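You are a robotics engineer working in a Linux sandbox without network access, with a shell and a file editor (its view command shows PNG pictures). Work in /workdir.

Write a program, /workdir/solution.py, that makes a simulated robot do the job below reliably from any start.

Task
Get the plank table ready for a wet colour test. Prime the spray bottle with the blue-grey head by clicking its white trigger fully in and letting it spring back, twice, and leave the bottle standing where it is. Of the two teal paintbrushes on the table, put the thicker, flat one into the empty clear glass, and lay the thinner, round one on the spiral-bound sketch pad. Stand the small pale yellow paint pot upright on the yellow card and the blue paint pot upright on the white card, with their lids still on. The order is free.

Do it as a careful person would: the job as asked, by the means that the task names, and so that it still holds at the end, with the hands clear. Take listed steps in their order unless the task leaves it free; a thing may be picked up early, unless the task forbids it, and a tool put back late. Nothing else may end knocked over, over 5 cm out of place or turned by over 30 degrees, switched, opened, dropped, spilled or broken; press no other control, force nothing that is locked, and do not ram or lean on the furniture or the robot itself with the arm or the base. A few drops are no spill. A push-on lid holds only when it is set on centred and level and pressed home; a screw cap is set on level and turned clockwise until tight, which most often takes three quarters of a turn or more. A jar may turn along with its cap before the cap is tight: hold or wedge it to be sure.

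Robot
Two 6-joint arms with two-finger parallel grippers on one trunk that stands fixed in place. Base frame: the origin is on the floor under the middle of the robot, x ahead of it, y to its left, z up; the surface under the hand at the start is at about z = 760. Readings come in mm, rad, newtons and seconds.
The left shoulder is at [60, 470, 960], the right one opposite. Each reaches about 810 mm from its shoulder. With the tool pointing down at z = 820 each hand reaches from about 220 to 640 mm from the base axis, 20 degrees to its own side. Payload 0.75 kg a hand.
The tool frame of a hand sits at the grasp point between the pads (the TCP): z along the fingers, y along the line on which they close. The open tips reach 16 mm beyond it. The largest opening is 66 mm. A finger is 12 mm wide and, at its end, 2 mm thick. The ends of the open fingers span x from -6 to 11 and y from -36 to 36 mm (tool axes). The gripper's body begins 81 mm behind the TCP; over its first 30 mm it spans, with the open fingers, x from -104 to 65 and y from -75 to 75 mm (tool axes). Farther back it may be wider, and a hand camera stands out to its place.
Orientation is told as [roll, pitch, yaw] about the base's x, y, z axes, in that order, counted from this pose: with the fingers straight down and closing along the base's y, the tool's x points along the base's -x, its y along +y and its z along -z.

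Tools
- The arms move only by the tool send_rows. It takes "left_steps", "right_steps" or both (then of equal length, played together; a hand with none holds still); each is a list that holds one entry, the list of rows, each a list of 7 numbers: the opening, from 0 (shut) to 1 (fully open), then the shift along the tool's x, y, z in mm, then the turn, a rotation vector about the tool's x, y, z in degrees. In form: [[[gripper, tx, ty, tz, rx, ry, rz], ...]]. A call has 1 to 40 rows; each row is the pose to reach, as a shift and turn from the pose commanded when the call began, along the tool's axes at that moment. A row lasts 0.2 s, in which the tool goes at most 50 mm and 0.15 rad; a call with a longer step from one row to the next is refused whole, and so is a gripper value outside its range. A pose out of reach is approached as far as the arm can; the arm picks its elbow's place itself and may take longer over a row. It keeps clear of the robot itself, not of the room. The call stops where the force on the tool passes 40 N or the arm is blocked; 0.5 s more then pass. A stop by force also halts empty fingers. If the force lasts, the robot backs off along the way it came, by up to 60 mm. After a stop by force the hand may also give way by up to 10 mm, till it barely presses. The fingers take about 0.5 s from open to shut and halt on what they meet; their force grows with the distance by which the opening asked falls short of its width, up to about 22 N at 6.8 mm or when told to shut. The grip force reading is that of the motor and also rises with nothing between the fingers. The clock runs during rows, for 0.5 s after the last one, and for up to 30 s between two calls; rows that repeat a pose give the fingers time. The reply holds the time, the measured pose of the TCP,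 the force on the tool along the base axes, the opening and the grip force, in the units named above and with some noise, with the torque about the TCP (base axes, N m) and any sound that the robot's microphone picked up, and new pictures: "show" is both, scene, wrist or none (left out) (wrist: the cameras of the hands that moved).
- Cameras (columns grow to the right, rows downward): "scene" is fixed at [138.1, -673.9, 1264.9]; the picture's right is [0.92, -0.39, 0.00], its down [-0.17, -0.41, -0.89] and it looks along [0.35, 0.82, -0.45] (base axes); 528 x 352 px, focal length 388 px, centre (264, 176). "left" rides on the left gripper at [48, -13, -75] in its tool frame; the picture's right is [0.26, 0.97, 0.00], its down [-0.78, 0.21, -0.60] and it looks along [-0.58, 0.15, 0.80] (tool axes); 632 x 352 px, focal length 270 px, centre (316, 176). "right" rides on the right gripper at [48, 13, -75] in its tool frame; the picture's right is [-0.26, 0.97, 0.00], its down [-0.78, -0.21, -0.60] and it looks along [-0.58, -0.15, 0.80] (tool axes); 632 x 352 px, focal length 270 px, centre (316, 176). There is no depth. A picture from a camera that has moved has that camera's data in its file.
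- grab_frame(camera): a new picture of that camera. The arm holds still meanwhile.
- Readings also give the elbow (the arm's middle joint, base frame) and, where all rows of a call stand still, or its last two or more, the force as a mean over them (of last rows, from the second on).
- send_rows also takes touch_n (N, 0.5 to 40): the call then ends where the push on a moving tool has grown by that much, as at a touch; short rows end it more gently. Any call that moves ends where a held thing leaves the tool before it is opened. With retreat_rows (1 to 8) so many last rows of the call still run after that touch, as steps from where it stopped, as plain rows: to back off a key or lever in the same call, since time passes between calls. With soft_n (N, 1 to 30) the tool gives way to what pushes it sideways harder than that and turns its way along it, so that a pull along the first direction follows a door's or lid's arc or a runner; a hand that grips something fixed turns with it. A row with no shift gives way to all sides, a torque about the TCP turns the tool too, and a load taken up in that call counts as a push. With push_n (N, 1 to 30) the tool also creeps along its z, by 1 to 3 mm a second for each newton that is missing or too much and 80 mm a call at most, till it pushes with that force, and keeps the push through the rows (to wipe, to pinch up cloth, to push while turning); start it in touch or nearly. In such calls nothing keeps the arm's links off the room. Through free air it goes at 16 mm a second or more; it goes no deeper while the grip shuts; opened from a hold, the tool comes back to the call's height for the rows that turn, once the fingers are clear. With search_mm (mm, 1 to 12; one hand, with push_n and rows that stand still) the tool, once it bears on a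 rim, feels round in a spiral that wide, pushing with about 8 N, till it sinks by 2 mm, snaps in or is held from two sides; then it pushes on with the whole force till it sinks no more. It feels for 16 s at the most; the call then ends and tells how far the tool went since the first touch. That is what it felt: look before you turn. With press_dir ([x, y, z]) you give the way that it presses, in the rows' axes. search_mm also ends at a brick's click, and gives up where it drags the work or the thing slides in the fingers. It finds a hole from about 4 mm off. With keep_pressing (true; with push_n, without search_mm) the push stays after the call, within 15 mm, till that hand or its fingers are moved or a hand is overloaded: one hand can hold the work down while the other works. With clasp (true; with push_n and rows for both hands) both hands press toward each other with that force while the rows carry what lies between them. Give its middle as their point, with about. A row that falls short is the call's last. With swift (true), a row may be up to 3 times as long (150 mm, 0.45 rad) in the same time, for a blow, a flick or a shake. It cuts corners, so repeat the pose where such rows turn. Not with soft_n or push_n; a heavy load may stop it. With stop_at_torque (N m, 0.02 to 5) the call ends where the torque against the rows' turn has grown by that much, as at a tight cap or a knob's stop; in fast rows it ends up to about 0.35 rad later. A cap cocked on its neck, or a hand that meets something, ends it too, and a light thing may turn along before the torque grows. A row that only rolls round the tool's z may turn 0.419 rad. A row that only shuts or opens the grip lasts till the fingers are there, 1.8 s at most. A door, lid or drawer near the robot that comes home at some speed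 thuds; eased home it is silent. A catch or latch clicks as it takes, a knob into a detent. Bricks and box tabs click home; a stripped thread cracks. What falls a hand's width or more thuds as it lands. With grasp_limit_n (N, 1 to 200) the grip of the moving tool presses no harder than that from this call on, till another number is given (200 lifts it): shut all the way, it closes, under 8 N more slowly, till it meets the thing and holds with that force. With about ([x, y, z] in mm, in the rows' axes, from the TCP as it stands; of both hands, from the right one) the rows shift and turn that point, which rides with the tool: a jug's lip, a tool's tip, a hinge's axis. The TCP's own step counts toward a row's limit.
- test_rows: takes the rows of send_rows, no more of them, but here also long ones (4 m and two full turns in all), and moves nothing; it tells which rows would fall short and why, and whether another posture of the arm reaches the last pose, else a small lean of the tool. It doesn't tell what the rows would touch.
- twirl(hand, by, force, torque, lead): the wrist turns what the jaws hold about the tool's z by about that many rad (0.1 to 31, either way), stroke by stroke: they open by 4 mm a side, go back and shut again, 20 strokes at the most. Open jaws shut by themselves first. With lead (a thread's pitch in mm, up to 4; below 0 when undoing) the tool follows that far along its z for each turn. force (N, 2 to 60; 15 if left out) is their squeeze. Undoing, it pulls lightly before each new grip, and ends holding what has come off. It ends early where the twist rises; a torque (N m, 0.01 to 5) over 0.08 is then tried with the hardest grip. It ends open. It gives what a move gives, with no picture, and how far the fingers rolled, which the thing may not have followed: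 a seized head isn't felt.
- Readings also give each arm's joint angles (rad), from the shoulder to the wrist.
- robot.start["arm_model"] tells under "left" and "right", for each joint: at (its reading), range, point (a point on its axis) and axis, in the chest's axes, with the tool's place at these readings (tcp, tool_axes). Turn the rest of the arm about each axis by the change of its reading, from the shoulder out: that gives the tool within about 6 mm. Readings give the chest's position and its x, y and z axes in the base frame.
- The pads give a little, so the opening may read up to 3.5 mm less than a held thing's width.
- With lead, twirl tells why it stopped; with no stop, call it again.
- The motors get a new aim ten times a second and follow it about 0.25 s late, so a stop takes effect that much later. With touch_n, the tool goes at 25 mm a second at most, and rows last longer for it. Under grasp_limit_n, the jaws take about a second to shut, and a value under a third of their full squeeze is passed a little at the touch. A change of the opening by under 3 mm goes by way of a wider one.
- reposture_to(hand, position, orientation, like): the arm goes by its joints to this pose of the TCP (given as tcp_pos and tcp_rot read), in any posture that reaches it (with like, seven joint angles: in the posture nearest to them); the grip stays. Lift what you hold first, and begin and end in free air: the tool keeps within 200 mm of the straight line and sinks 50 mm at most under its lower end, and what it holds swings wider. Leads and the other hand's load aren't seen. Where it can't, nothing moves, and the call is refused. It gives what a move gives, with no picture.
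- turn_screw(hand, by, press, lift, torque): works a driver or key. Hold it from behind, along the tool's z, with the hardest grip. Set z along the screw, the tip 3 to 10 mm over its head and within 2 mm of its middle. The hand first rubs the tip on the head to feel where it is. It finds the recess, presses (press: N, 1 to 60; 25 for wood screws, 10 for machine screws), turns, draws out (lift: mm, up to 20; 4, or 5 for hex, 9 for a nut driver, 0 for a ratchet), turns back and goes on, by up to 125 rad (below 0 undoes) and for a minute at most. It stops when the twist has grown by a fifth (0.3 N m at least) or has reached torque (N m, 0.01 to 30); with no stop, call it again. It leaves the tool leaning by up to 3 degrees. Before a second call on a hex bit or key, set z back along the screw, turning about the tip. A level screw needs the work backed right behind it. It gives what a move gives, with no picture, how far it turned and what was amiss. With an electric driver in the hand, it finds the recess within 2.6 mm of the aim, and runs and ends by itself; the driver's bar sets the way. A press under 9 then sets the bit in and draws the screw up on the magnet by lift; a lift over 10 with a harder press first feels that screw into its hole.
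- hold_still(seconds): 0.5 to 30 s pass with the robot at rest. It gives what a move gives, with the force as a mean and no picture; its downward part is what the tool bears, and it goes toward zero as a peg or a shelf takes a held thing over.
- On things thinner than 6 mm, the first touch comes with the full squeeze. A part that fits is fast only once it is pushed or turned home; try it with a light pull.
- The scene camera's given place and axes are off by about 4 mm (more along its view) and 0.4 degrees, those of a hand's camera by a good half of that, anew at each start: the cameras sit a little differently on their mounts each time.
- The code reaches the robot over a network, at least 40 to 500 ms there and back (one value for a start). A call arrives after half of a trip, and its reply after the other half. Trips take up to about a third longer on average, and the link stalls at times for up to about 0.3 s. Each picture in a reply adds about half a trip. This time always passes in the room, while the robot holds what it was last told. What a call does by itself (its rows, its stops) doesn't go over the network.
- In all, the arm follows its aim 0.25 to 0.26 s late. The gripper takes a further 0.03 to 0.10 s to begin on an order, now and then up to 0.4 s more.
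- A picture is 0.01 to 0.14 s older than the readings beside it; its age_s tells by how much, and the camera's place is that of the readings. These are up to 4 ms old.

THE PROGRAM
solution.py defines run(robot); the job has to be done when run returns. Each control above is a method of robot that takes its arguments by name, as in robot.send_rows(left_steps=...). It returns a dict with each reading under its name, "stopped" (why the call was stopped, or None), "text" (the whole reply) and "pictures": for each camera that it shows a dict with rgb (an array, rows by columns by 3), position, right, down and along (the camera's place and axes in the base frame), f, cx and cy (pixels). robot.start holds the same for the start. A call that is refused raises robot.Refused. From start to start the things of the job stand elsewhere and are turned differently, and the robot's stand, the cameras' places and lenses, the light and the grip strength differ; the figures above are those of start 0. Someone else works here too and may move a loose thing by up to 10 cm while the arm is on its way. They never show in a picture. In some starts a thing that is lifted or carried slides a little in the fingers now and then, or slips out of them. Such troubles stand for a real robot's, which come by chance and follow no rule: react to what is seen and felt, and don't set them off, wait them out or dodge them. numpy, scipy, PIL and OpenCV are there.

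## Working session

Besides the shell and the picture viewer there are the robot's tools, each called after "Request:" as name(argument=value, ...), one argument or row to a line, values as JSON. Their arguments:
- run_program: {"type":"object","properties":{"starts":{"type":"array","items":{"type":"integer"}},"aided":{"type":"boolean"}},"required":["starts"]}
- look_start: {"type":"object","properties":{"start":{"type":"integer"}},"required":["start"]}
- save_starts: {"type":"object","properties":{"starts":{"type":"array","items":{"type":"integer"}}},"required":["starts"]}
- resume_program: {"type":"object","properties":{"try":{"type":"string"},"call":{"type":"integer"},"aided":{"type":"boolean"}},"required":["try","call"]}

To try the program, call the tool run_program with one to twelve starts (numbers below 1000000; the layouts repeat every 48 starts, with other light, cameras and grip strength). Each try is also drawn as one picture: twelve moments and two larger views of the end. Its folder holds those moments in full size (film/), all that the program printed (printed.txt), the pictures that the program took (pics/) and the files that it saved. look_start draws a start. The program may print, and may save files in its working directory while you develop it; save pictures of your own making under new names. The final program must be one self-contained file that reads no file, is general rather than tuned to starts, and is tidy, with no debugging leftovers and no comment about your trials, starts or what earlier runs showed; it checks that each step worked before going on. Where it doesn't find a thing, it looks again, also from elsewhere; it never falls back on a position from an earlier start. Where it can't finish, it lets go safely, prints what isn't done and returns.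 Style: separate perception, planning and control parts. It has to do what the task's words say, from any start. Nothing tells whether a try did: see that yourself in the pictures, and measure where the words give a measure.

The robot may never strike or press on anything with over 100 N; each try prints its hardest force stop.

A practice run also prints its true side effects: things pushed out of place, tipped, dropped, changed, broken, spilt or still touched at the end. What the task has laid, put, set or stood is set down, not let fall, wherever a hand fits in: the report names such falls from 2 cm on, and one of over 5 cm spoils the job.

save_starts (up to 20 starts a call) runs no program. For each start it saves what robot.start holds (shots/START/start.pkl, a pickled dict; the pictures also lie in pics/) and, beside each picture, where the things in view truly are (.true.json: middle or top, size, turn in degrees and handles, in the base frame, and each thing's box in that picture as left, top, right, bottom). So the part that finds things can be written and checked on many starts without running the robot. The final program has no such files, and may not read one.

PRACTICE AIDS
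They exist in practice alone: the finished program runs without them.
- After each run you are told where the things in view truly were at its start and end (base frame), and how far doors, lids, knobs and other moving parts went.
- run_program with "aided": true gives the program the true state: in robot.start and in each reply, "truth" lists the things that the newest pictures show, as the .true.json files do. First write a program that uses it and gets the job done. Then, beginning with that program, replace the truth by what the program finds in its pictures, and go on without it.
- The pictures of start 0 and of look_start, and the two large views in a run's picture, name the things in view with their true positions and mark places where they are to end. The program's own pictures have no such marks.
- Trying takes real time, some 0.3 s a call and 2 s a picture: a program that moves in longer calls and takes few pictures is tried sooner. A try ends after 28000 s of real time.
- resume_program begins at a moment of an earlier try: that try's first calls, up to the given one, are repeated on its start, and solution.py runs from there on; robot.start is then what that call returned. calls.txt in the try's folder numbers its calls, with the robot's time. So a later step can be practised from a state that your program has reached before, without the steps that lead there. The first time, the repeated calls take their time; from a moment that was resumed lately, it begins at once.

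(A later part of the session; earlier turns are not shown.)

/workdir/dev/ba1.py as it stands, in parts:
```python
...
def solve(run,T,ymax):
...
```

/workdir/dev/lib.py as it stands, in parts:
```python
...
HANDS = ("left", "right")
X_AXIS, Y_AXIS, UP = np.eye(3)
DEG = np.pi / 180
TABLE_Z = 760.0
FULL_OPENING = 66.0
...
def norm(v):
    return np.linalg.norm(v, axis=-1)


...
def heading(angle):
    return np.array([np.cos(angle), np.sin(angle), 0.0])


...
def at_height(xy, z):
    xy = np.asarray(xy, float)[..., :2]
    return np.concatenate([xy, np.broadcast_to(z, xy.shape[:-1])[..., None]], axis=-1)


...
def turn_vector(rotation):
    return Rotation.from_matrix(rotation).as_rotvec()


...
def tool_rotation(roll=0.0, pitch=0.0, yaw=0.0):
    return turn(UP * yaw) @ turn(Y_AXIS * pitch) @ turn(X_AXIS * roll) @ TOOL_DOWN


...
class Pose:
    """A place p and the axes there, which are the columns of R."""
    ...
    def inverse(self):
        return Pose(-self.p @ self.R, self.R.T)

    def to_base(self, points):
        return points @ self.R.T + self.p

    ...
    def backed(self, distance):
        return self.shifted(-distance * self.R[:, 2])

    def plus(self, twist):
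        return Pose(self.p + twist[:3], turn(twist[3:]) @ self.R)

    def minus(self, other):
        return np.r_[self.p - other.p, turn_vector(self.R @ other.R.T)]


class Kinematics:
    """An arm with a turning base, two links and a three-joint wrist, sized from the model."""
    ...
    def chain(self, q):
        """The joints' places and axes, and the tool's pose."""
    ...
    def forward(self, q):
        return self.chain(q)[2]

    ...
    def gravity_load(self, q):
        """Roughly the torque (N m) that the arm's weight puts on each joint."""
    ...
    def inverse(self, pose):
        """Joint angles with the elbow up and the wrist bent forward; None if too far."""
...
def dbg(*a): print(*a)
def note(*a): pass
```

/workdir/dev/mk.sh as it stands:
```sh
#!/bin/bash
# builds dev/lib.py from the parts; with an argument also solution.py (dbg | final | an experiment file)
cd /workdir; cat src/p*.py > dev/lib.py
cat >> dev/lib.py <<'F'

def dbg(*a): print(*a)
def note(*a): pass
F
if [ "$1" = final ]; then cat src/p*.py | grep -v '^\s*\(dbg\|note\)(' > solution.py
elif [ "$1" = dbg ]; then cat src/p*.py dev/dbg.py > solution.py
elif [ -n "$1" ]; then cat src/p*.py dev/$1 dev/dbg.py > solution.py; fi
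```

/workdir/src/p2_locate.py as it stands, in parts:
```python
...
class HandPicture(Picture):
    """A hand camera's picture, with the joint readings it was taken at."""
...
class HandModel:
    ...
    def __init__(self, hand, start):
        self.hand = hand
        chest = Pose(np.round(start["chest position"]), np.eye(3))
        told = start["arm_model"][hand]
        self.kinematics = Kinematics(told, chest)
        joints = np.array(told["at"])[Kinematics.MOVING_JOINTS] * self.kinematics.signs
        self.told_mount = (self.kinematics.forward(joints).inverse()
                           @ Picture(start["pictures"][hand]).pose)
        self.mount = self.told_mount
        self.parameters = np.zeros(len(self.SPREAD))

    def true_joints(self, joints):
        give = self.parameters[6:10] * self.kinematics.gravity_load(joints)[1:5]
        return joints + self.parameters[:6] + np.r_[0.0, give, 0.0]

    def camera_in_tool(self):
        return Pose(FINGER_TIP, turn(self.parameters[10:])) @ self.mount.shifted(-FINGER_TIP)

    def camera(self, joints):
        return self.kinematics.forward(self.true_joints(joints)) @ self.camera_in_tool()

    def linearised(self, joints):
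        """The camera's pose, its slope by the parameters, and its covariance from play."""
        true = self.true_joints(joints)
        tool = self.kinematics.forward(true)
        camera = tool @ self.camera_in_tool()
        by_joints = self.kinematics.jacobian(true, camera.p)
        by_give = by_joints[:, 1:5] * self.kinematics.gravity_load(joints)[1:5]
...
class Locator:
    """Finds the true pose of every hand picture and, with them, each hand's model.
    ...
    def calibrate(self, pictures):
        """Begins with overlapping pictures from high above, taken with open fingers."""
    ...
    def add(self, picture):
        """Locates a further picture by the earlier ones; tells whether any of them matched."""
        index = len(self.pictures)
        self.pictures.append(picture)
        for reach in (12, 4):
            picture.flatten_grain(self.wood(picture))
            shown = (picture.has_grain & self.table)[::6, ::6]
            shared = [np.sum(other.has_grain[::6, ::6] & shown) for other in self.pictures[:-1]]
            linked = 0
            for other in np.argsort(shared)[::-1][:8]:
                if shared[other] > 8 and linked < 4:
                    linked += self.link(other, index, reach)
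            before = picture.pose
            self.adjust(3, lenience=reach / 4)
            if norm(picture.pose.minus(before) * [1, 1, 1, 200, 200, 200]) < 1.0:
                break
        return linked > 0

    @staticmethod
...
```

View /workdir/dev/out/o.png

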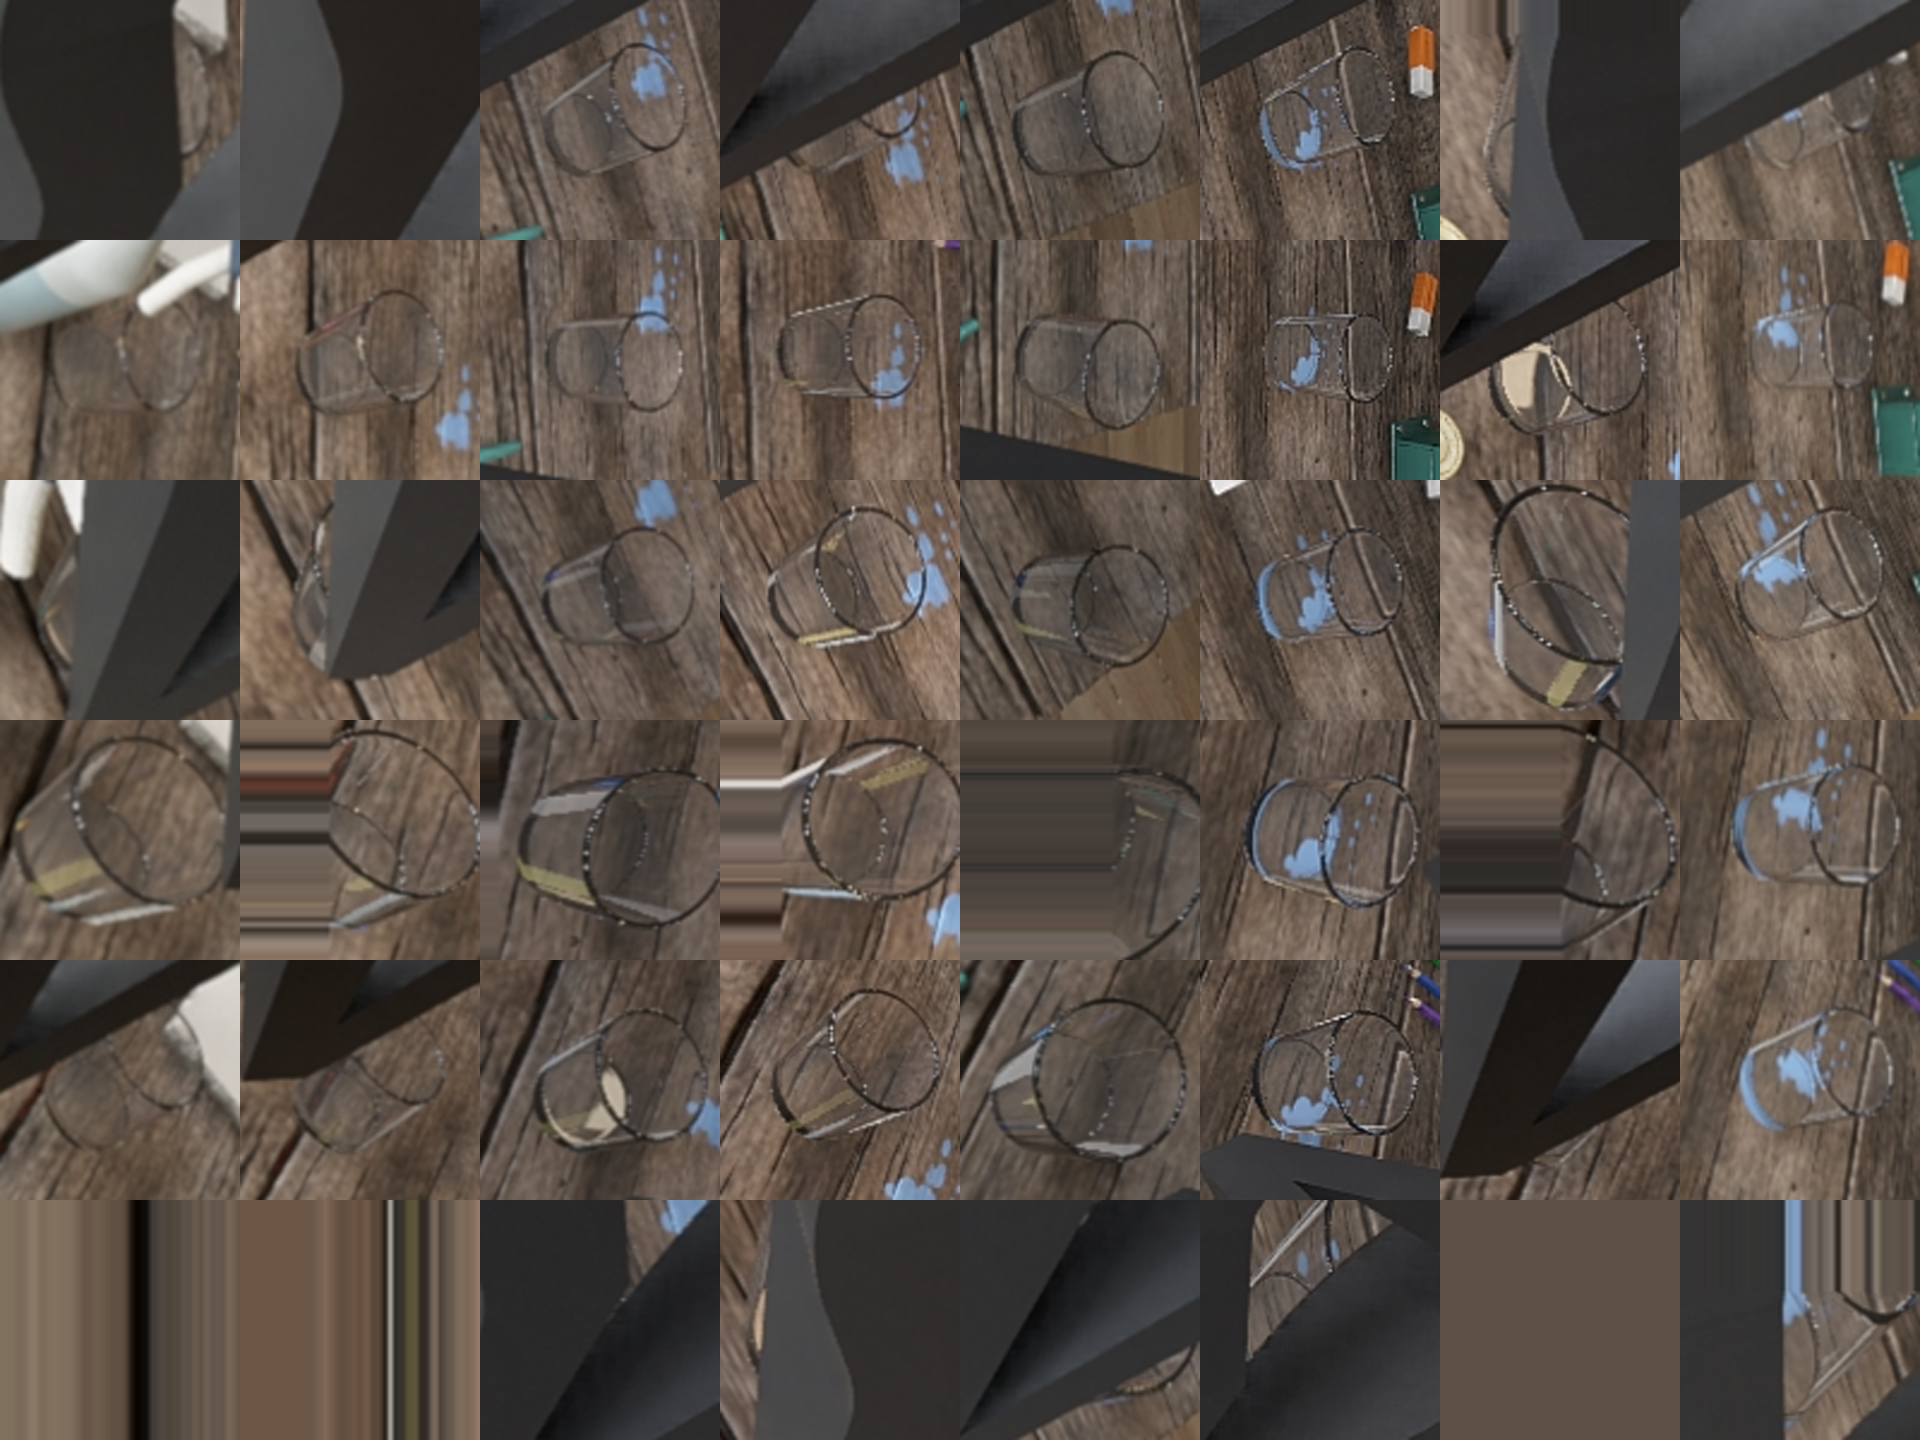

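```bash
cd /workdir/src; python3 - <<'E'
s=open('p2_locate.py').read()
s=s.replace("""        self.parameters = np.zeros(len(self.SPREAD))

    def true_joints(self, joints):
        give = self.parameters[6:10] * self.kinematics.gravity_load(joints)[1:5]
        return joints + self.parameters[:6] + np.r_[0.0, give, 0.0]
""","""        self.parameters = np.zeros(len(self.SPREAD))
        self.last_seen, self.last_play = joints, np.zeros(6)

    def true_joints(self, joints):
        give = self.parameters[6:10] * self.kinematics.gravity_load(joints)[1:5]
        return joints + self.parameters[:6] + np.r_[0.0, give, 0.0]

    def reading_error(self, joints):
        \"\"\"True less read joint angles, with the play seen in the last picture if near.\"\"\"
        nearness = np.exp(-(norm(joints - self.last_seen) / 0.6) ** 2)
        return self.true_joints(joints) - joints + nearness * self.last_play

    def note_play(self, picture):
        expected, slope, covariance = self.linearised(picture.joints)
        self.last_seen = picture.joints
        self.last_play = self.PLAY ** 2 * (
            slope[:, :6].T @ np.linalg.solve(covariance, picture.pose.minus(expected)))
""")
s=s.replace("""                break
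        return linked > 0""","""                break
        picture.model.note_play(picture)
        return linked > 0""")
open('p2_locate.py','w').write(s)
E
cat > p4_plan.py <<'E'


# ======================================================================================
# Planning
# ======================================================================================

# The hand as balls (x, y, z, radius) in the tool frame; a finger's y counts from its face.
FINGER_BALLS = np.array([[2.5, 1.5, 11, 5], [3, 3, 0, 8], [3, 5, -17, 13], [4, 9, -39, 20],
                         [4, 13, -63, 27]])
BODY_BALLS = np.array([[0, -48, -105, 33], [0, -16, -105, 33], [0, 16, -105, 33],
                       [0, 48, -105, 33], [50, 0, -84, 27], [-84, 0, -126, 38],
                       [-45, 0, -140, 28], [0, 0, -150, 42], [0, 0, -200, 48]], float)
NO_BALLS = np.zeros((0, 4))
BENCH_EDGE, BENCH_TOP = 235.0, 845.0


class Planner:
    """Finds joint angles and paths for one arm; all poses and angles are true ones."""

    JOINT_MARGIN = np.array([0.15, 0.1, 0.1, 0.2, 0.1, 0.17])
    LEAST_WRIST_BEND = 0.3
    MOST_STRETCH = 0.982

    def __init__(self, kinematics):
        self.kinematics = kinematics

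    def joints(self, pose):
        """Joint angles for a pose that the arm can hold with ease, else None."""
        arm = self.kinematics
        stretch = norm(pose.backed(arm.hand).p - arm.shoulder) / (arm.upper + arm.fore)
        q = arm.inverse(pose) if stretch < self.MOST_STRETCH else None
        return q if q is not None and self.allowed(q) else None

    def allowed(self, q):
        return q[4] > self.LEAST_WRIST_BEND and np.all(
            (q > self.kinematics.low + self.JOINT_MARGIN)
            & (q < self.kinematics.high - self.JOINT_MARGIN))

    def clearance(self, q, posts, opening=FULL_OPENING, load=NO_BALLS, fingers_low=False):
        """The least gap of arm, hand and load to the posts (x, y, radius, top) and the table.

        With fingers_low, the fingers and the load may come down to the table.
        """
        points, _, tool = self.kinematics.chain(q)
        finger = FINGER_BALLS + [0, opening / 2, 0, 0]
        low = np.vstack([finger, finger * [1, -1, 1, 1], load])
        balls = np.vstack([low, BODY_BALLS])
        forearm = np.linspace(points[2], points[3], 6)
        centres = np.vstack([tool.to_base(balls[:, :3]), forearm])
        radii = np.r_[balls[:, 3], np.full(len(forearm), 36.0)]
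        over_table = centres[:, 2] - TABLE_Z - radii
        over_bench = np.hypot(np.maximum(centres[:, 0] - BENCH_EDGE, 0),
                              np.maximum(centres[:, 2] - BENCH_TOP, 0)) - radii
        gap = min(over_table[len(low) if fingers_low else 0:].min(), over_bench.min())
        if len(posts):
            beside = norm(centres[:, None, :2] - posts[:, :2]) - posts[:, 2]
            above = centres[:, None, 2] - posts[:, 3]
            outside = np.hypot(np.maximum(beside, 0), np.maximum(above, 0))
            gap = min(gap, (outside + np.minimum(np.maximum(beside, above), 0)
                            - radii[:, None]).min())
        return gap

    def line(self, start, *poses):
        """Joint angles along straight moves of the tool through the poses, else None."""
        path, here = [start], self.kinematics.forward(start)
        for pose in poses:
            twist = pose.minus(here)
            steps = int(max(norm(twist[:3]) / 8, norm(twist[3:]) / 0.06)) + 1
            for share in np.linspace(0, 1, steps + 1)[1:]:
                q = self.kinematics.inverse(here.plus(share * twist))
                if q is None or np.abs(q - path[-1]).max() > 0.5:
                    return None
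                path.append(q)
            here = pose
        return np.array(path)

    def route(self, start, goal, posts, opening=FULL_OPENING, load=NO_BALLS):
        """A sweep of the joints that rises as far as is needed to keep clear, and its gap."""
        def gap(q):
            return self.clearance(q, posts, opening, load)

        shares = np.linspace(0, 1, 33)[:, None]
        wanted = min(30.0, min(gap(start), gap(goal)) - 4)
        rise = np.minimum(1, 5 * np.minimum(shares, 1 - shares))
        best = None, -np.inf
        for lift in (0.0, 0.08, 0.16, 0.28, 0.42, 0.6):
            across = shares if lift == 0 else np.clip((shares - 0.1) / 0.8, 0, 1)
            path = start + across * (goal - start) + lift * rise * np.array([0, -1, 0, 0, 0, 0])
            least = min(gap(q) for q in path)
            if least > best[1]:
                best = path, least
            if least >= wanted:
                break
        return best
E
cat > p5_control.py <<'E'


# ======================================================================================
# Control
# ======================================================================================

class Setback(Exception):
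    """A step did not go as planned; it may be tried again."""


class Arm:
    """One soft arm. Its joints trail their command by an amount that depends on the way they
    last turned; that lag is measured after each move and commanded in advance on the next."""

    USUAL_LAG = np.array([[4, 24, 10, 6, 5, 5], [-4, -10, -8, -4, -5, -5]]) / 1000
    ROW_SHIFT, ROW_TURN = 46.0, 0.135

    def __init__(self, model):
        self.hand = model.hand
        self.model = model
        self.kinematics = model.kinematics
        self.planner = Planner(model.kinematics)
        self.lag = self.USUAL_LAG.copy()
        self.grip = 1.0
        self.read_joints = self.read_pose = self.commanded = self.opening = self.way = None

    def read(self, reply):
        self.opening = reply[self.hand + "_opening"]
        self.read_pose = Pose(np.array(reply[self.hand + "_tcp_pos"], float),
                              tool_rotation(*reply[self.hand + "_tcp_rot"]))
        told = (np.array(reply[self.hand + "_joint angles"])[Kinematics.MOVING_JOINTS]
                * self.kinematics.signs)
        fine = self.kinematics.inverse(self.read_pose)
        self.read_joints = fine if fine is not None and np.abs(fine - told).max() < 0.02 else told

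    @property
    def joints(self):
        return self.read_joints + self.model.reading_error(self.read_joints)

    @property
    def pose(self):
        return self.kinematics.forward(self.joints)

    def commands(self, path, speed):
        """Joint commands, one a row, that take the arm smoothly along a path of true angles."""
        places = np.array([self.kinematics.forward(q).p for q in path])
        lengths = np.maximum(norm(np.diff(places, axis=0)), 220 * norm(np.diff(path, axis=0)))
        along = np.r_[0, np.cumsum(lengths + 1e-6)]
        rows = int(along[-1] / (0.2 * speed) * 1.3) + 2
        phase = np.arange(1, rows + 1) / rows
        eased = along[-1] * (phase - 0.7 * np.sin(2 * np.pi * phase) / (2 * np.pi))
        aims = np.column_stack([np.interp(eased, along, column) for column in path.T])
        aims = aims - [self.model.reading_error(q - self.model.parameters[:6]) for q in aims]

        reached, lag = self.read_joints.copy(), self.read_joints - self.commanded
        self.way = np.zeros(6)
        commands = []
        for row, aim in enumerate(aims):
            ahead = aims[min(row + 1, rows - 1)] - reached
            turning = np.abs(ahead) > 0.0009
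            self.way[turning] = np.sign(ahead[turning])
            lag = np.where(turning, np.where(ahead > 0, self.lag[1], self.lag[0]), lag)
            reached = np.where(turning, aim, reached)
            commands.append(reached - lag)
        return self.within_row_limits(commands)

    def within_row_limits(self, commands):
        rows, last = [], self.commanded
        for q in commands:
            twist = self.kinematics.forward(q).minus(self.kinematics.forward(last))
            parts = int(max(norm(twist[:3]) / self.ROW_SHIFT, norm(twist[3:]) / self.ROW_TURN)) + 1
            rows += list(np.linspace(last, q, parts + 1)[1:])
            last = q
        return rows

    def rows(self, commands):
        origin = self.kinematics.forward(self.commanded).inverse()
        steps = [origin @ self.kinematics.forward(q) for q in commands]
        return [[float(self.grip), *step.p.tolist(), *(turn_vector(step.R) / DEG).tolist()]
                for step in steps]

    def learn_lag(self):
        lag = np.clip(self.read_joints - self.commanded,
                      self.USUAL_LAG[1] - 0.02, self.USUAL_LAG[0] + 0.02)
        for side, way in enumerate((-1, 1)):
            self.lag[side] = np.where(self.way == way, lag, self.lag[side])


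class Driver:
    """Moves both arms, works their grippers and takes located pictures."""

    FAST, STEADY, SLOW = 130.0, 70.0, 25.0
    ROWS_A_CALL = 20

    def __init__(self, robot, locator):
        self.robot = robot
        self.locator = locator
        self.arms = {hand: Arm(locator.models[hand]) for hand in HANDS}
        self.read(robot.start)
        for arm in self.arms.values():
            self.command_in_place(arm)

    def read(self, reply):
        self.reply = reply
        for arm in self.arms.values():
            arm.read(reply)

    def command_in_place(self, arm):
        """Makes the commanded pose, which no reading tells, equal to the pose as read."""
        arm.commanded = arm.read_joints
        try:
            self.read(self.robot.reposture_to(
                hand=arm.hand, position=self.reply[arm.hand + "_tcp_pos"],
                orientation=self.reply[arm.hand + "_tcp_rot"],
                like=self.reply[arm.hand + "_joint angles"]))
        except self.robot.Refused as refusal:
            print(f"The {arm.hand} arm kept its former command: {refusal}")

    def send(self, commands, **options):
        """Plays joint commands, a list for each arm; raises Setback if the robot stops."""
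        count = max(len(rows) for rows in commands.values())
        commands = {arm: rows + rows[-1:] * (count - len(rows)) for arm, rows in commands.items()}
        for first in range(0, count, self.ROWS_A_CALL):
            part = {arm: rows[first:first + self.ROWS_A_CALL] for arm, rows in commands.items()}
            steps = {arm.hand + "_steps": [arm.rows(rows)] for arm, rows in part.items()}
            try:
                self.read(self.robot.send_rows(show="none", **steps, **options))
            except self.robot.Refused as refusal:
                raise Setback(f"a move was refused: {refusal}") from refusal
            for arm, rows in part.items():
                arm.commanded = rows[-1]
            stopped = self.reply["stopped"]
            if stopped:
                for arm in commands:
                    self.command_in_place(arm)
                raise Setback(f"a move was stopped: {stopped}")

    def follow(self, paths, speed, rest=2, learn=True):
        """Takes each arm along its path of true joint angles."""
        commands = {arm: arm.commands(path, speed) for arm, path in paths.items()}
        self.send({arm: rows + rows[-1:] * rest for arm, rows in commands.items()})
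        if learn:
            for arm in paths:
                arm.learn_lag()
        for arm, path in paths.items():
            dbg("  move", arm.hand, arm.pose.p, "err", arm.pose.p - arm.kinematics.forward(path[-1]).p, np.round((arm.joints - path[-1]) * 1000).astype(int), arm.way.astype(int), np.round((arm.read_joints - arm.commanded) * 1000).astype(int), "F", self.reply[arm.hand + "_force"])

    def straight(self, arm, *poses, speed=STEADY, **options):
        path = arm.planner.line(arm.joints, *poses)
        if path is None:
            raise Setback(f"the {arm.hand} arm cannot reach along the planned line")
        self.follow({arm: path}, speed, **options)

    def settle(self, arm, pose, tolerance):
        """Corrects the tool's pose till it is within the tolerance, or as near as it gets."""
        for _ in range(5):
            if norm(arm.pose.minus(pose) * [1, 1, 1, 40, 40, 40]) < tolerance:
                break
            self.straight(arm, pose, speed=self.SLOW, rest=3)

    def set_opening(self, arm, opening, rows=4, **options):
        arm.grip = float(np.clip(opening / FULL_OPENING, 0, 1))
        self.send({arm: [arm.commanded] * rows}, **options)

    def take_picture(self, arm):
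        data = self.robot.grab_frame(camera=arm.hand)["pictures"][arm.hand]
        return HandPicture(data, arm.model, arm.opening)

    def look(self, arm):
        picture = self.take_picture(arm)
        before = picture.pose
        matched = self.locator.add(picture)
        dbg("  look", arm.hand, matched, picture.pose.minus(before) * [1, 1, 1, 57, 57, 57])
        note("picture", arm.hand, picture.pose.p, picture.pose.R, arm.pose.p, arm.pose.R)
        return picture
E
cat > ../dev/exp2.py <<'E'
SURVEY=[(330,310,1035,0,0,5),(335,180,1035,0,0,-15),(440,175,1035,0,5,15),(540,200,1030,0,-15,-30),(520,320,1020,-12,-5,-45),(430,310,1000,10,10,25)]
def survey(robot):
    loc=Locator(robot.start); d=Driver(robot,loc); P=[]
    for x,y,z,r,p,w in SURVEY:
        paths={}
        for h,s in zip(HANDS,(1,-1)):
            a=d.arms[h]; paths[a]=np.linspace(a.joints,a.planner.joints(Pose(np.array([x,s*y,z],float),tool_rotation(s*r*DEG,p*DEG,s*w*DEG))),20)
        d.follow(paths,d.FAST)
        P+=[d.take_picture(a) for a in paths]
    loc.calibrate(P); return loc,d
def run(robot):
    T={t['name']:t for t in robot.start['truth']}
    loc,d=survey(robot); a=d.arms['left']
    ax=np.array(T['water spray bottle']['centre'])-[0,12.5,0]
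    posts=np.array([[*ax[:2],33,885],[ax[0],ax[1]-12,17,968],[ax[0],ax[1]+15,15,968],[ax[0],ax[1]+45,15,968]])
    def P(back,tilt,z=922,yaw=0,dy=14):
        zz=heading(yaw*DEG)*np.cos(tilt*DEG)-UP*np.sin(tilt*DEG); y=-heading((yaw+90)*DEG); R=np.column_stack([np.cross(y,zz),y,zz])
        return Pose(at_height(ax+[0,dy,0],z)-R@[2.5,0,11],R).backed(back)
    for args in ((110,35),(90,10,922,-35),(90,5),(45,5),(25,5)):
        q=a.planner.joints(P(*args)); path,g=a.planner.route(a.joints,q,posts); dbg(q,g)
        d.follow({a:path},d.FAST); d.settle(a,P(*args),.7); d.look(a)
    robot.grab_frame(camera='scene')
E
../dev/mk.sh exp2.py
```

```text
(no output)
```

Request:
run_program(
  starts=[8],
  aided=true,
)

```text
start 8: the program ran to its end; ended at 47 s after 26 calls; force stops 0; side effects: none; picture: runs/005_start8/film.png
truly, at the start (base frame, mm): spray bottle trigger middle [485.0, 128.0, 928.0], turned to -0.0 degrees (shut 0.0, open 20.0); flat paintbrush middle [620.0, 328.0, 767.0], turned -32.0 degrees; mixing glass middle [598.0, 217.0, 797.0], turned 109.0 degrees; round paintbrush middle [427.0, -159.0, 764.0], turned -16.0 degrees; sketch pad middle [645.0, -109.0, 769.0], turned 6.0 degrees; paint pot middle [450.0, 250.0, 770.0], turned 90.0 degrees; painting card middle [420.0, 352.0, 760.0], turned -10.0 degrees; paint pot middle [470.0, -40.0, 770.0], turned 90.0 degrees; painting card middle [381.0, -25.0, 760.0], turned 109.0 degrees; paint pot lid middle [470.0, -40.0, 781.0], turned 90.0 degrees; water spray bottle middle [485.0, 101.0, 864.0], turned 90.0 degrees; paint pot lid middle [420.0, -265.0, 781.0], turned -69.0 degrees; paint pot middle [420.0, -265.0, 770.0], turned -69.0 degrees; paint pot lid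 middle [450.0, 250.0, 781.0], turned 90.0 degrees; paint pot lid middle [455.0, -330.0, 781.0], turned -136.0 degrees; paint pot middle [455.0, -330.0, 770.0], turned -136.0 degrees
truly, at the end (base frame, mm): spray bottle trigger middle [485.0, 128.0, 928.0], turned to -0.0 degrees (shut 0.0, open 20.0); flat paintbrush middle [620.0, 328.0, 767.0], turned -32.0 degrees; mixing glass middle [598.0, 217.0, 797.0], turned 109.0 degrees; round paintbrush middle [427.0, -159.0, 764.0], turned -16.0 degrees; sketch pad middle [645.0, -109.0, 769.0], turned 6.0 degrees; paint pot middle [450.0, 250.0, 770.0], turned 90.0 degrees; painting card middle [420.0, 352.0, 760.0], turned -10.0 degrees; paint pot middle [470.0, -40.0, 770.0], turned 90.0 degrees; painting card middle [381.0, -25.0, 760.0], turned 109.0 degrees; water spray bottle middle [485.0, 101.0, 864.0], turned 90.0 degrees; paint pot lid middle [455.0, -330.0, 781.0], turned -136.0 degrees; paint pot lid middle [420.0, -265.0, 781.0], turned -69.0 degrees; paint pot lid middle [425.0, -390.0, 781.0], turned 157.0 degrees; paint pot middle [455.0, -330.0, 770.0], turned -136.0 degrees; paint pot middle [420.0, -265.0, 770.0], turned -69.0 degrees; paint pot middle [425.0, -390.0, 770.0], turned 157.0 degrees
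truly, parts that move: spray bottle trigger turns from 0 (shut) to 20 (open) degrees: -0 at the start, -0 to -0 on the way, -0 at the end; top page turns from 0 (shut) to 182 (open) degrees: -0 at the start, -0 to -0 on the way, -0 at the end
 1  1 -1] [ 2 39 -3 -2 -1  7] F [18.4, -7.1, 3.1]
[18]   move right [ 430.7 -310.1 1001.1] err [ 0.7 -0.1  1.1] [-2  0 -4  1  1 -2] [ 1 -1  1 -1  1  1] [-5 42  1  3 -7 -6] F [20.1, 8.5, 2.1]
[20] [-1.2  0.2  1.8  1.1  1.   1.4] 61.45428800510956
[23]   move left [383.5 102.3 990.1] err [-1.  -0.2  0.8] [ 0 -7  4 -5 -8  1] [-1  1  1  1 -1  1] [ 2  4  2 -6 -1  0] F [-0.4, 2.4, 2.8]
[24]   move left [383.6 102.7 987.4] err [-0.9  0.2 -1.9] [ 0  0  4 -4 -4  2] [ 0  1 -1  1  1  0] [  2   4   8 -10  -4   1] F [-4.4, 11.6, -0.2]
[25]   move left [384.5 102.2 989. ] err [ 0.1 -0.3 -0.4] [ 0  1  2  5 -2 -4] [ 0  0 -1  1  1 -1] [ 1  5 10 -5 -7  4] F [-2.0, 7.9, 0.5]
[26]   look left True [ 2.9 -0.2  3.  -0.  -0.4  0.1]
Traceback (most recent call last):
  File "solution.py", line 855, in run
    _run(_Spy(robot))
    ~~~~^^^^^^^^^^^^^
  File "solution.py", line 826, in run
    q=a.planner.joints(P(*args)); path,g=a.planner.route(a.joints,q,posts); dbg(q,g)
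                                         ~~~~~~~~~~~~~~~^^^^^^^^^^^^^^^^^^
  File "solution.py", line 620, in route
    wanted = min(30.0, min(gap(start), gap(goal)) - 4)
                                       ~~~^^^^^^
  File "solution.py", line 617, in gap
    return self.clearance(q, posts, opening, load)
           ~~~~~~~~~~~~~~^^^^^^^^^^^^^^^^^^^^^^^^^
  File "solution.py", line 581, in clearance
    points, _, tool = self.kinematics.chain(q)
                      ~~~~~~~~~~~~~~~~~~~~~^^^
  File "solution.py", line 127, in chain
    base = turn(UP * q[0])
                     ~^^^
TypeError: 'NoneType' object is not subscriptable
Traceback (most recent call last):
  File "solution.py", line 855, in run
    _run(_Spy(robot))
    ~~~~^^^^^^^^^^^^^
  File "solution.py", line 826, in run
    q=a.planner.joints(P(*args)); path,g=a.planner.route(a.joints,q,posts); dbg(q,g)
                                         ~~~~~~~~~~~~~~~^^^^^^^^^^^^^^^^^^
  File "solution.py", line 620, in route
    wanted = min(30.0, min(gap(start), gap(goal)) - 4)
                                       ~~~^^^^^^
  File "solution.py", line 617, in gap
    return self.clearance(q, posts, opening, load)
           ~~~~~~~~~~~~~~^^^^^^^^^^^^^^^^^^^^^^^^^
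  File "solution.py", line 581, in clearance
    points, _, tool = self.kinematics.chain(q)
                      ~~~~~~~~~~~~~~~~~~~~~^^^
  File "solution.py", line 127, in chain
    base = turn(UP * q[0])
                     ~^^^
TypeError: 'NoneType' object is not subscriptable

cpu 9.1
```

```bash
cd /workdir; ls; ls src dev runs; cat src/p0_head.py src/p1_geometry.py
```

```text
dev
pics
runs
shots
solution.py
src
start0
dev:
ba0.py
ba1.py
base0.py
col.py
common.py
dbg.py
exp1.py
exp2.py
fit0.py
kin0.py
lib.py
loc.py
mk.sh
out
tips.py
tips2.py

runs:
003_start2
004_start0
004_start1
004_start10
004_start13
004_start14
004_start19
004_start25
004_start3
004_start5
004_start6
004_start8
004_start9
005_start8

src:
p0_head.py
p1_geometry.py
p2_locate.py
p4_plan.py
p5_control.py
"""Gets the plank table ready for a wet colour test.

Parts, in this order:
  geometry    poses, the arms' kinematics and the sizes of the things
  perception  locating the hand cameras on the table's grain, and finding the things
  planning    viewing, gripping and placing poses that are in reach and keep clear
  control     moving the soft arms to true poses
  job         the five steps, each checked and repeated if need be

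Lengths are in mm and angles in rad; places are in the base frame.
"""
from dataclasses import dataclass, field
from itertools import product

import cv2
import numpy as np
from scipy import ndimage
from scipy.optimize import least_squares
from scipy.spatial import KDTree
from scipy.spatial.transform import Rotation


# ======================================================================================
# Geometry
# ======================================================================================

HANDS = ("left", "right")
X_AXIS, Y_AXIS, UP = np.eye(3)
DEG = np.pi / 180
TABLE_Z = 760.0
FULL_OPENING = 66.0
TOOL_DOWN = np.diag([-1.0, 1.0, -1.0])


def norm(v):
    return np.linalg.norm(v, axis=-1)


def unit(v):
    return v / np.maximum(norm(v), 1e-9)[..., None]


def wrap(angle, period=2 * np.pi):
    return (angle + period / 2) % period - period / 2


def heading(angle):
    return np.array([np.cos(angle), np.sin(angle), 0.0])


def azimuth(v):
    return np.arctan2(v[1], v[0])


def at_height(xy, z):
    xy = np.asarray(xy, float)[..., :2]
    return np.concatenate([xy, np.broadcast_to(z, xy.shape[:-1])[..., None]], axis=-1)


def turn(rotation_vector):
    return cv2.Rodrigues(np.asarray(rotation_vector, float))[0]


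def turn_vector(rotation):
    return Rotation.from_matrix(rotation).as_rotvec()


def skew(v):
    return np.cross(np.eye(3), np.asarray(v)[..., None, :])


def tool_rotation(roll=0.0, pitch=0.0, yaw=0.0):
    return turn(UP * yaw) @ turn(Y_AXIS * pitch) @ turn(X_AXIS * roll) @ TOOL_DOWN


@dataclass
class Pose:
    """A place p and the axes there, which are the columns of R."""
    p: np.ndarray
    R: np.ndarray

    def __matmul__(self, other):
        return Pose(self.p + self.R @ other.p, self.R @ other.R)

    def inverse(self):
        return Pose(-self.p @ self.R, self.R.T)

    def to_base(self, points):
        return points @ self.R.T + self.p

    def to_local(self, points):
        return (points - self.p) @ self.R

    def shifted(self, shift):
        return Pose(self.p + shift, self.R)

    def backed(self, distance):
        return self.shifted(-distance * self.R[:, 2])

    def plus(self, twist):
        return Pose(self.p + twist[:3], turn(twist[3:]) @ self.R)

    def minus(self, other):
        return np.r_[self.p - other.p, turn_vector(self.R @ other.R.T)]


class Kinematics:
    """An arm with a turning base, two links and a three-joint wrist, sized from the model."""

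    MOVING_JOINTS = [0, 1, 3, 4, 5, 6]
    FLANGE_TO_TOOL = np.array([[0.0, 0.0, 1.0], [0.0, 1.0, 0.0], [-1.0, 0.0, 0.0]])

    def __init__(self, model, chest):
        point, axis, at, limits = (np.array(model[key])[self.MOVING_JOINTS]
                                   for key in ("point", "axis", "at", "range"))
        shoulder, elbow, wrist, tcp = point[1], point[2], point[4], np.array(model["tcp"])
        self.signs = np.sign([axis[0, 2], 1, 1, axis[3] @ (wrist - elbow), 1,
                              axis[5] @ (tcp - wrist)])
        self.low, self.high = np.sort(limits * self.signs[:, None]).T
        self.shoulder = chest.to_base(shoulder)
        self.upper, self.fore, self.hand = norm(np.diff([shoulder, elbow, wrist, tcp], axis=0))
        ahead = heading(at[0] * self.signs[0]) @ (elbow - shoulder)
        self.upper_lean = np.arctan2(ahead, (elbow - shoulder)[2]) - at[1]

    def chain(self, q):
        """The joints' places and axes, and the tool's pose."""
        base = turn(UP * q[0])
        lean = q[1] + self.upper_lean
        elbow = self.shoulder + self.upper * base @ [np.sin(lean), 0.0, np.cos(lean)]
        fore = base @ turn(Y_AXIS * (q[1] + q[2] - np.pi / 2))
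        wrist = elbow + self.fore * fore[:, 0]
        flange = fore @ turn(X_AXIS * q[3]) @ turn(Y_AXIS * q[4])
        points = np.array([self.shoulder, self.shoulder, elbow, wrist, wrist, wrist])
        axes = np.array([UP, base[:, 1], base[:, 1], fore[:, 0], flange[:, 1], flange[:, 0]])
        tool = Pose(wrist + self.hand * flange[:, 0],
                    flange @ turn(X_AXIS * q[5]) @ self.FLANGE_TO_TOOL)
        return points, axes, tool

    def forward(self, q):
        return self.chain(q)[2]

    def jacobian(self, q, point):
        points, axes, _ = self.chain(q)
        return np.hstack([np.cross(axes, point - points), axes]).T

    def gravity_load(self, q):
        """Roughly the torque (N m) that the arm's weight puts on each joint."""
        points, axes, tool = self.chain(q)
        centres = np.array([points[1:3].mean(0), points[2:4].mean(0),
                            tool.to_base(np.array([-15.0, 0.0, -130.0]))])
        weights = np.array([[8, 8, 9], [8, 8, 9], [0, 8, 9], [0, 0, 9], [0, 0, 9], [0, 0, 9]])
        levers = weights @ centres - weights.sum(1)[:, None] * points
        return np.sum(np.cross(levers, -UP) * axes, axis=1) / 1000

    def inverse(self, pose):
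        """Joint angles with the elbow up and the wrist bent forward; None if too far."""
        to_wrist = pose.p - self.hand * pose.R[:, 2] - self.shoulder
        span = norm(to_wrist)
        if not 100 < span < self.upper + self.fore:
            return None
        swing = azimuth(to_wrist)
        bend = np.arccos((span ** 2 - self.upper ** 2 - self.fore ** 2)
                         / (2 * self.upper * self.fore))
        lean = (np.arctan2(norm(to_wrist[:2]), to_wrist[2])
                - np.arcsin(self.fore * np.sin(bend) / span))
        fore = turn(UP * swing) @ turn(Y_AXIS * (lean + bend - np.pi / 2))
        m = fore.T @ pose.R @ self.FLANGE_TO_TOOL.T
        return np.array([swing, lean - self.upper_lean, bend + self.upper_lean,
                         np.arctan2(m[1, 0], -m[2, 0]), np.arccos(np.clip(m[0, 0], -1, 1)),
                         np.arctan2(m[0, 1], m[0, 2])])
```

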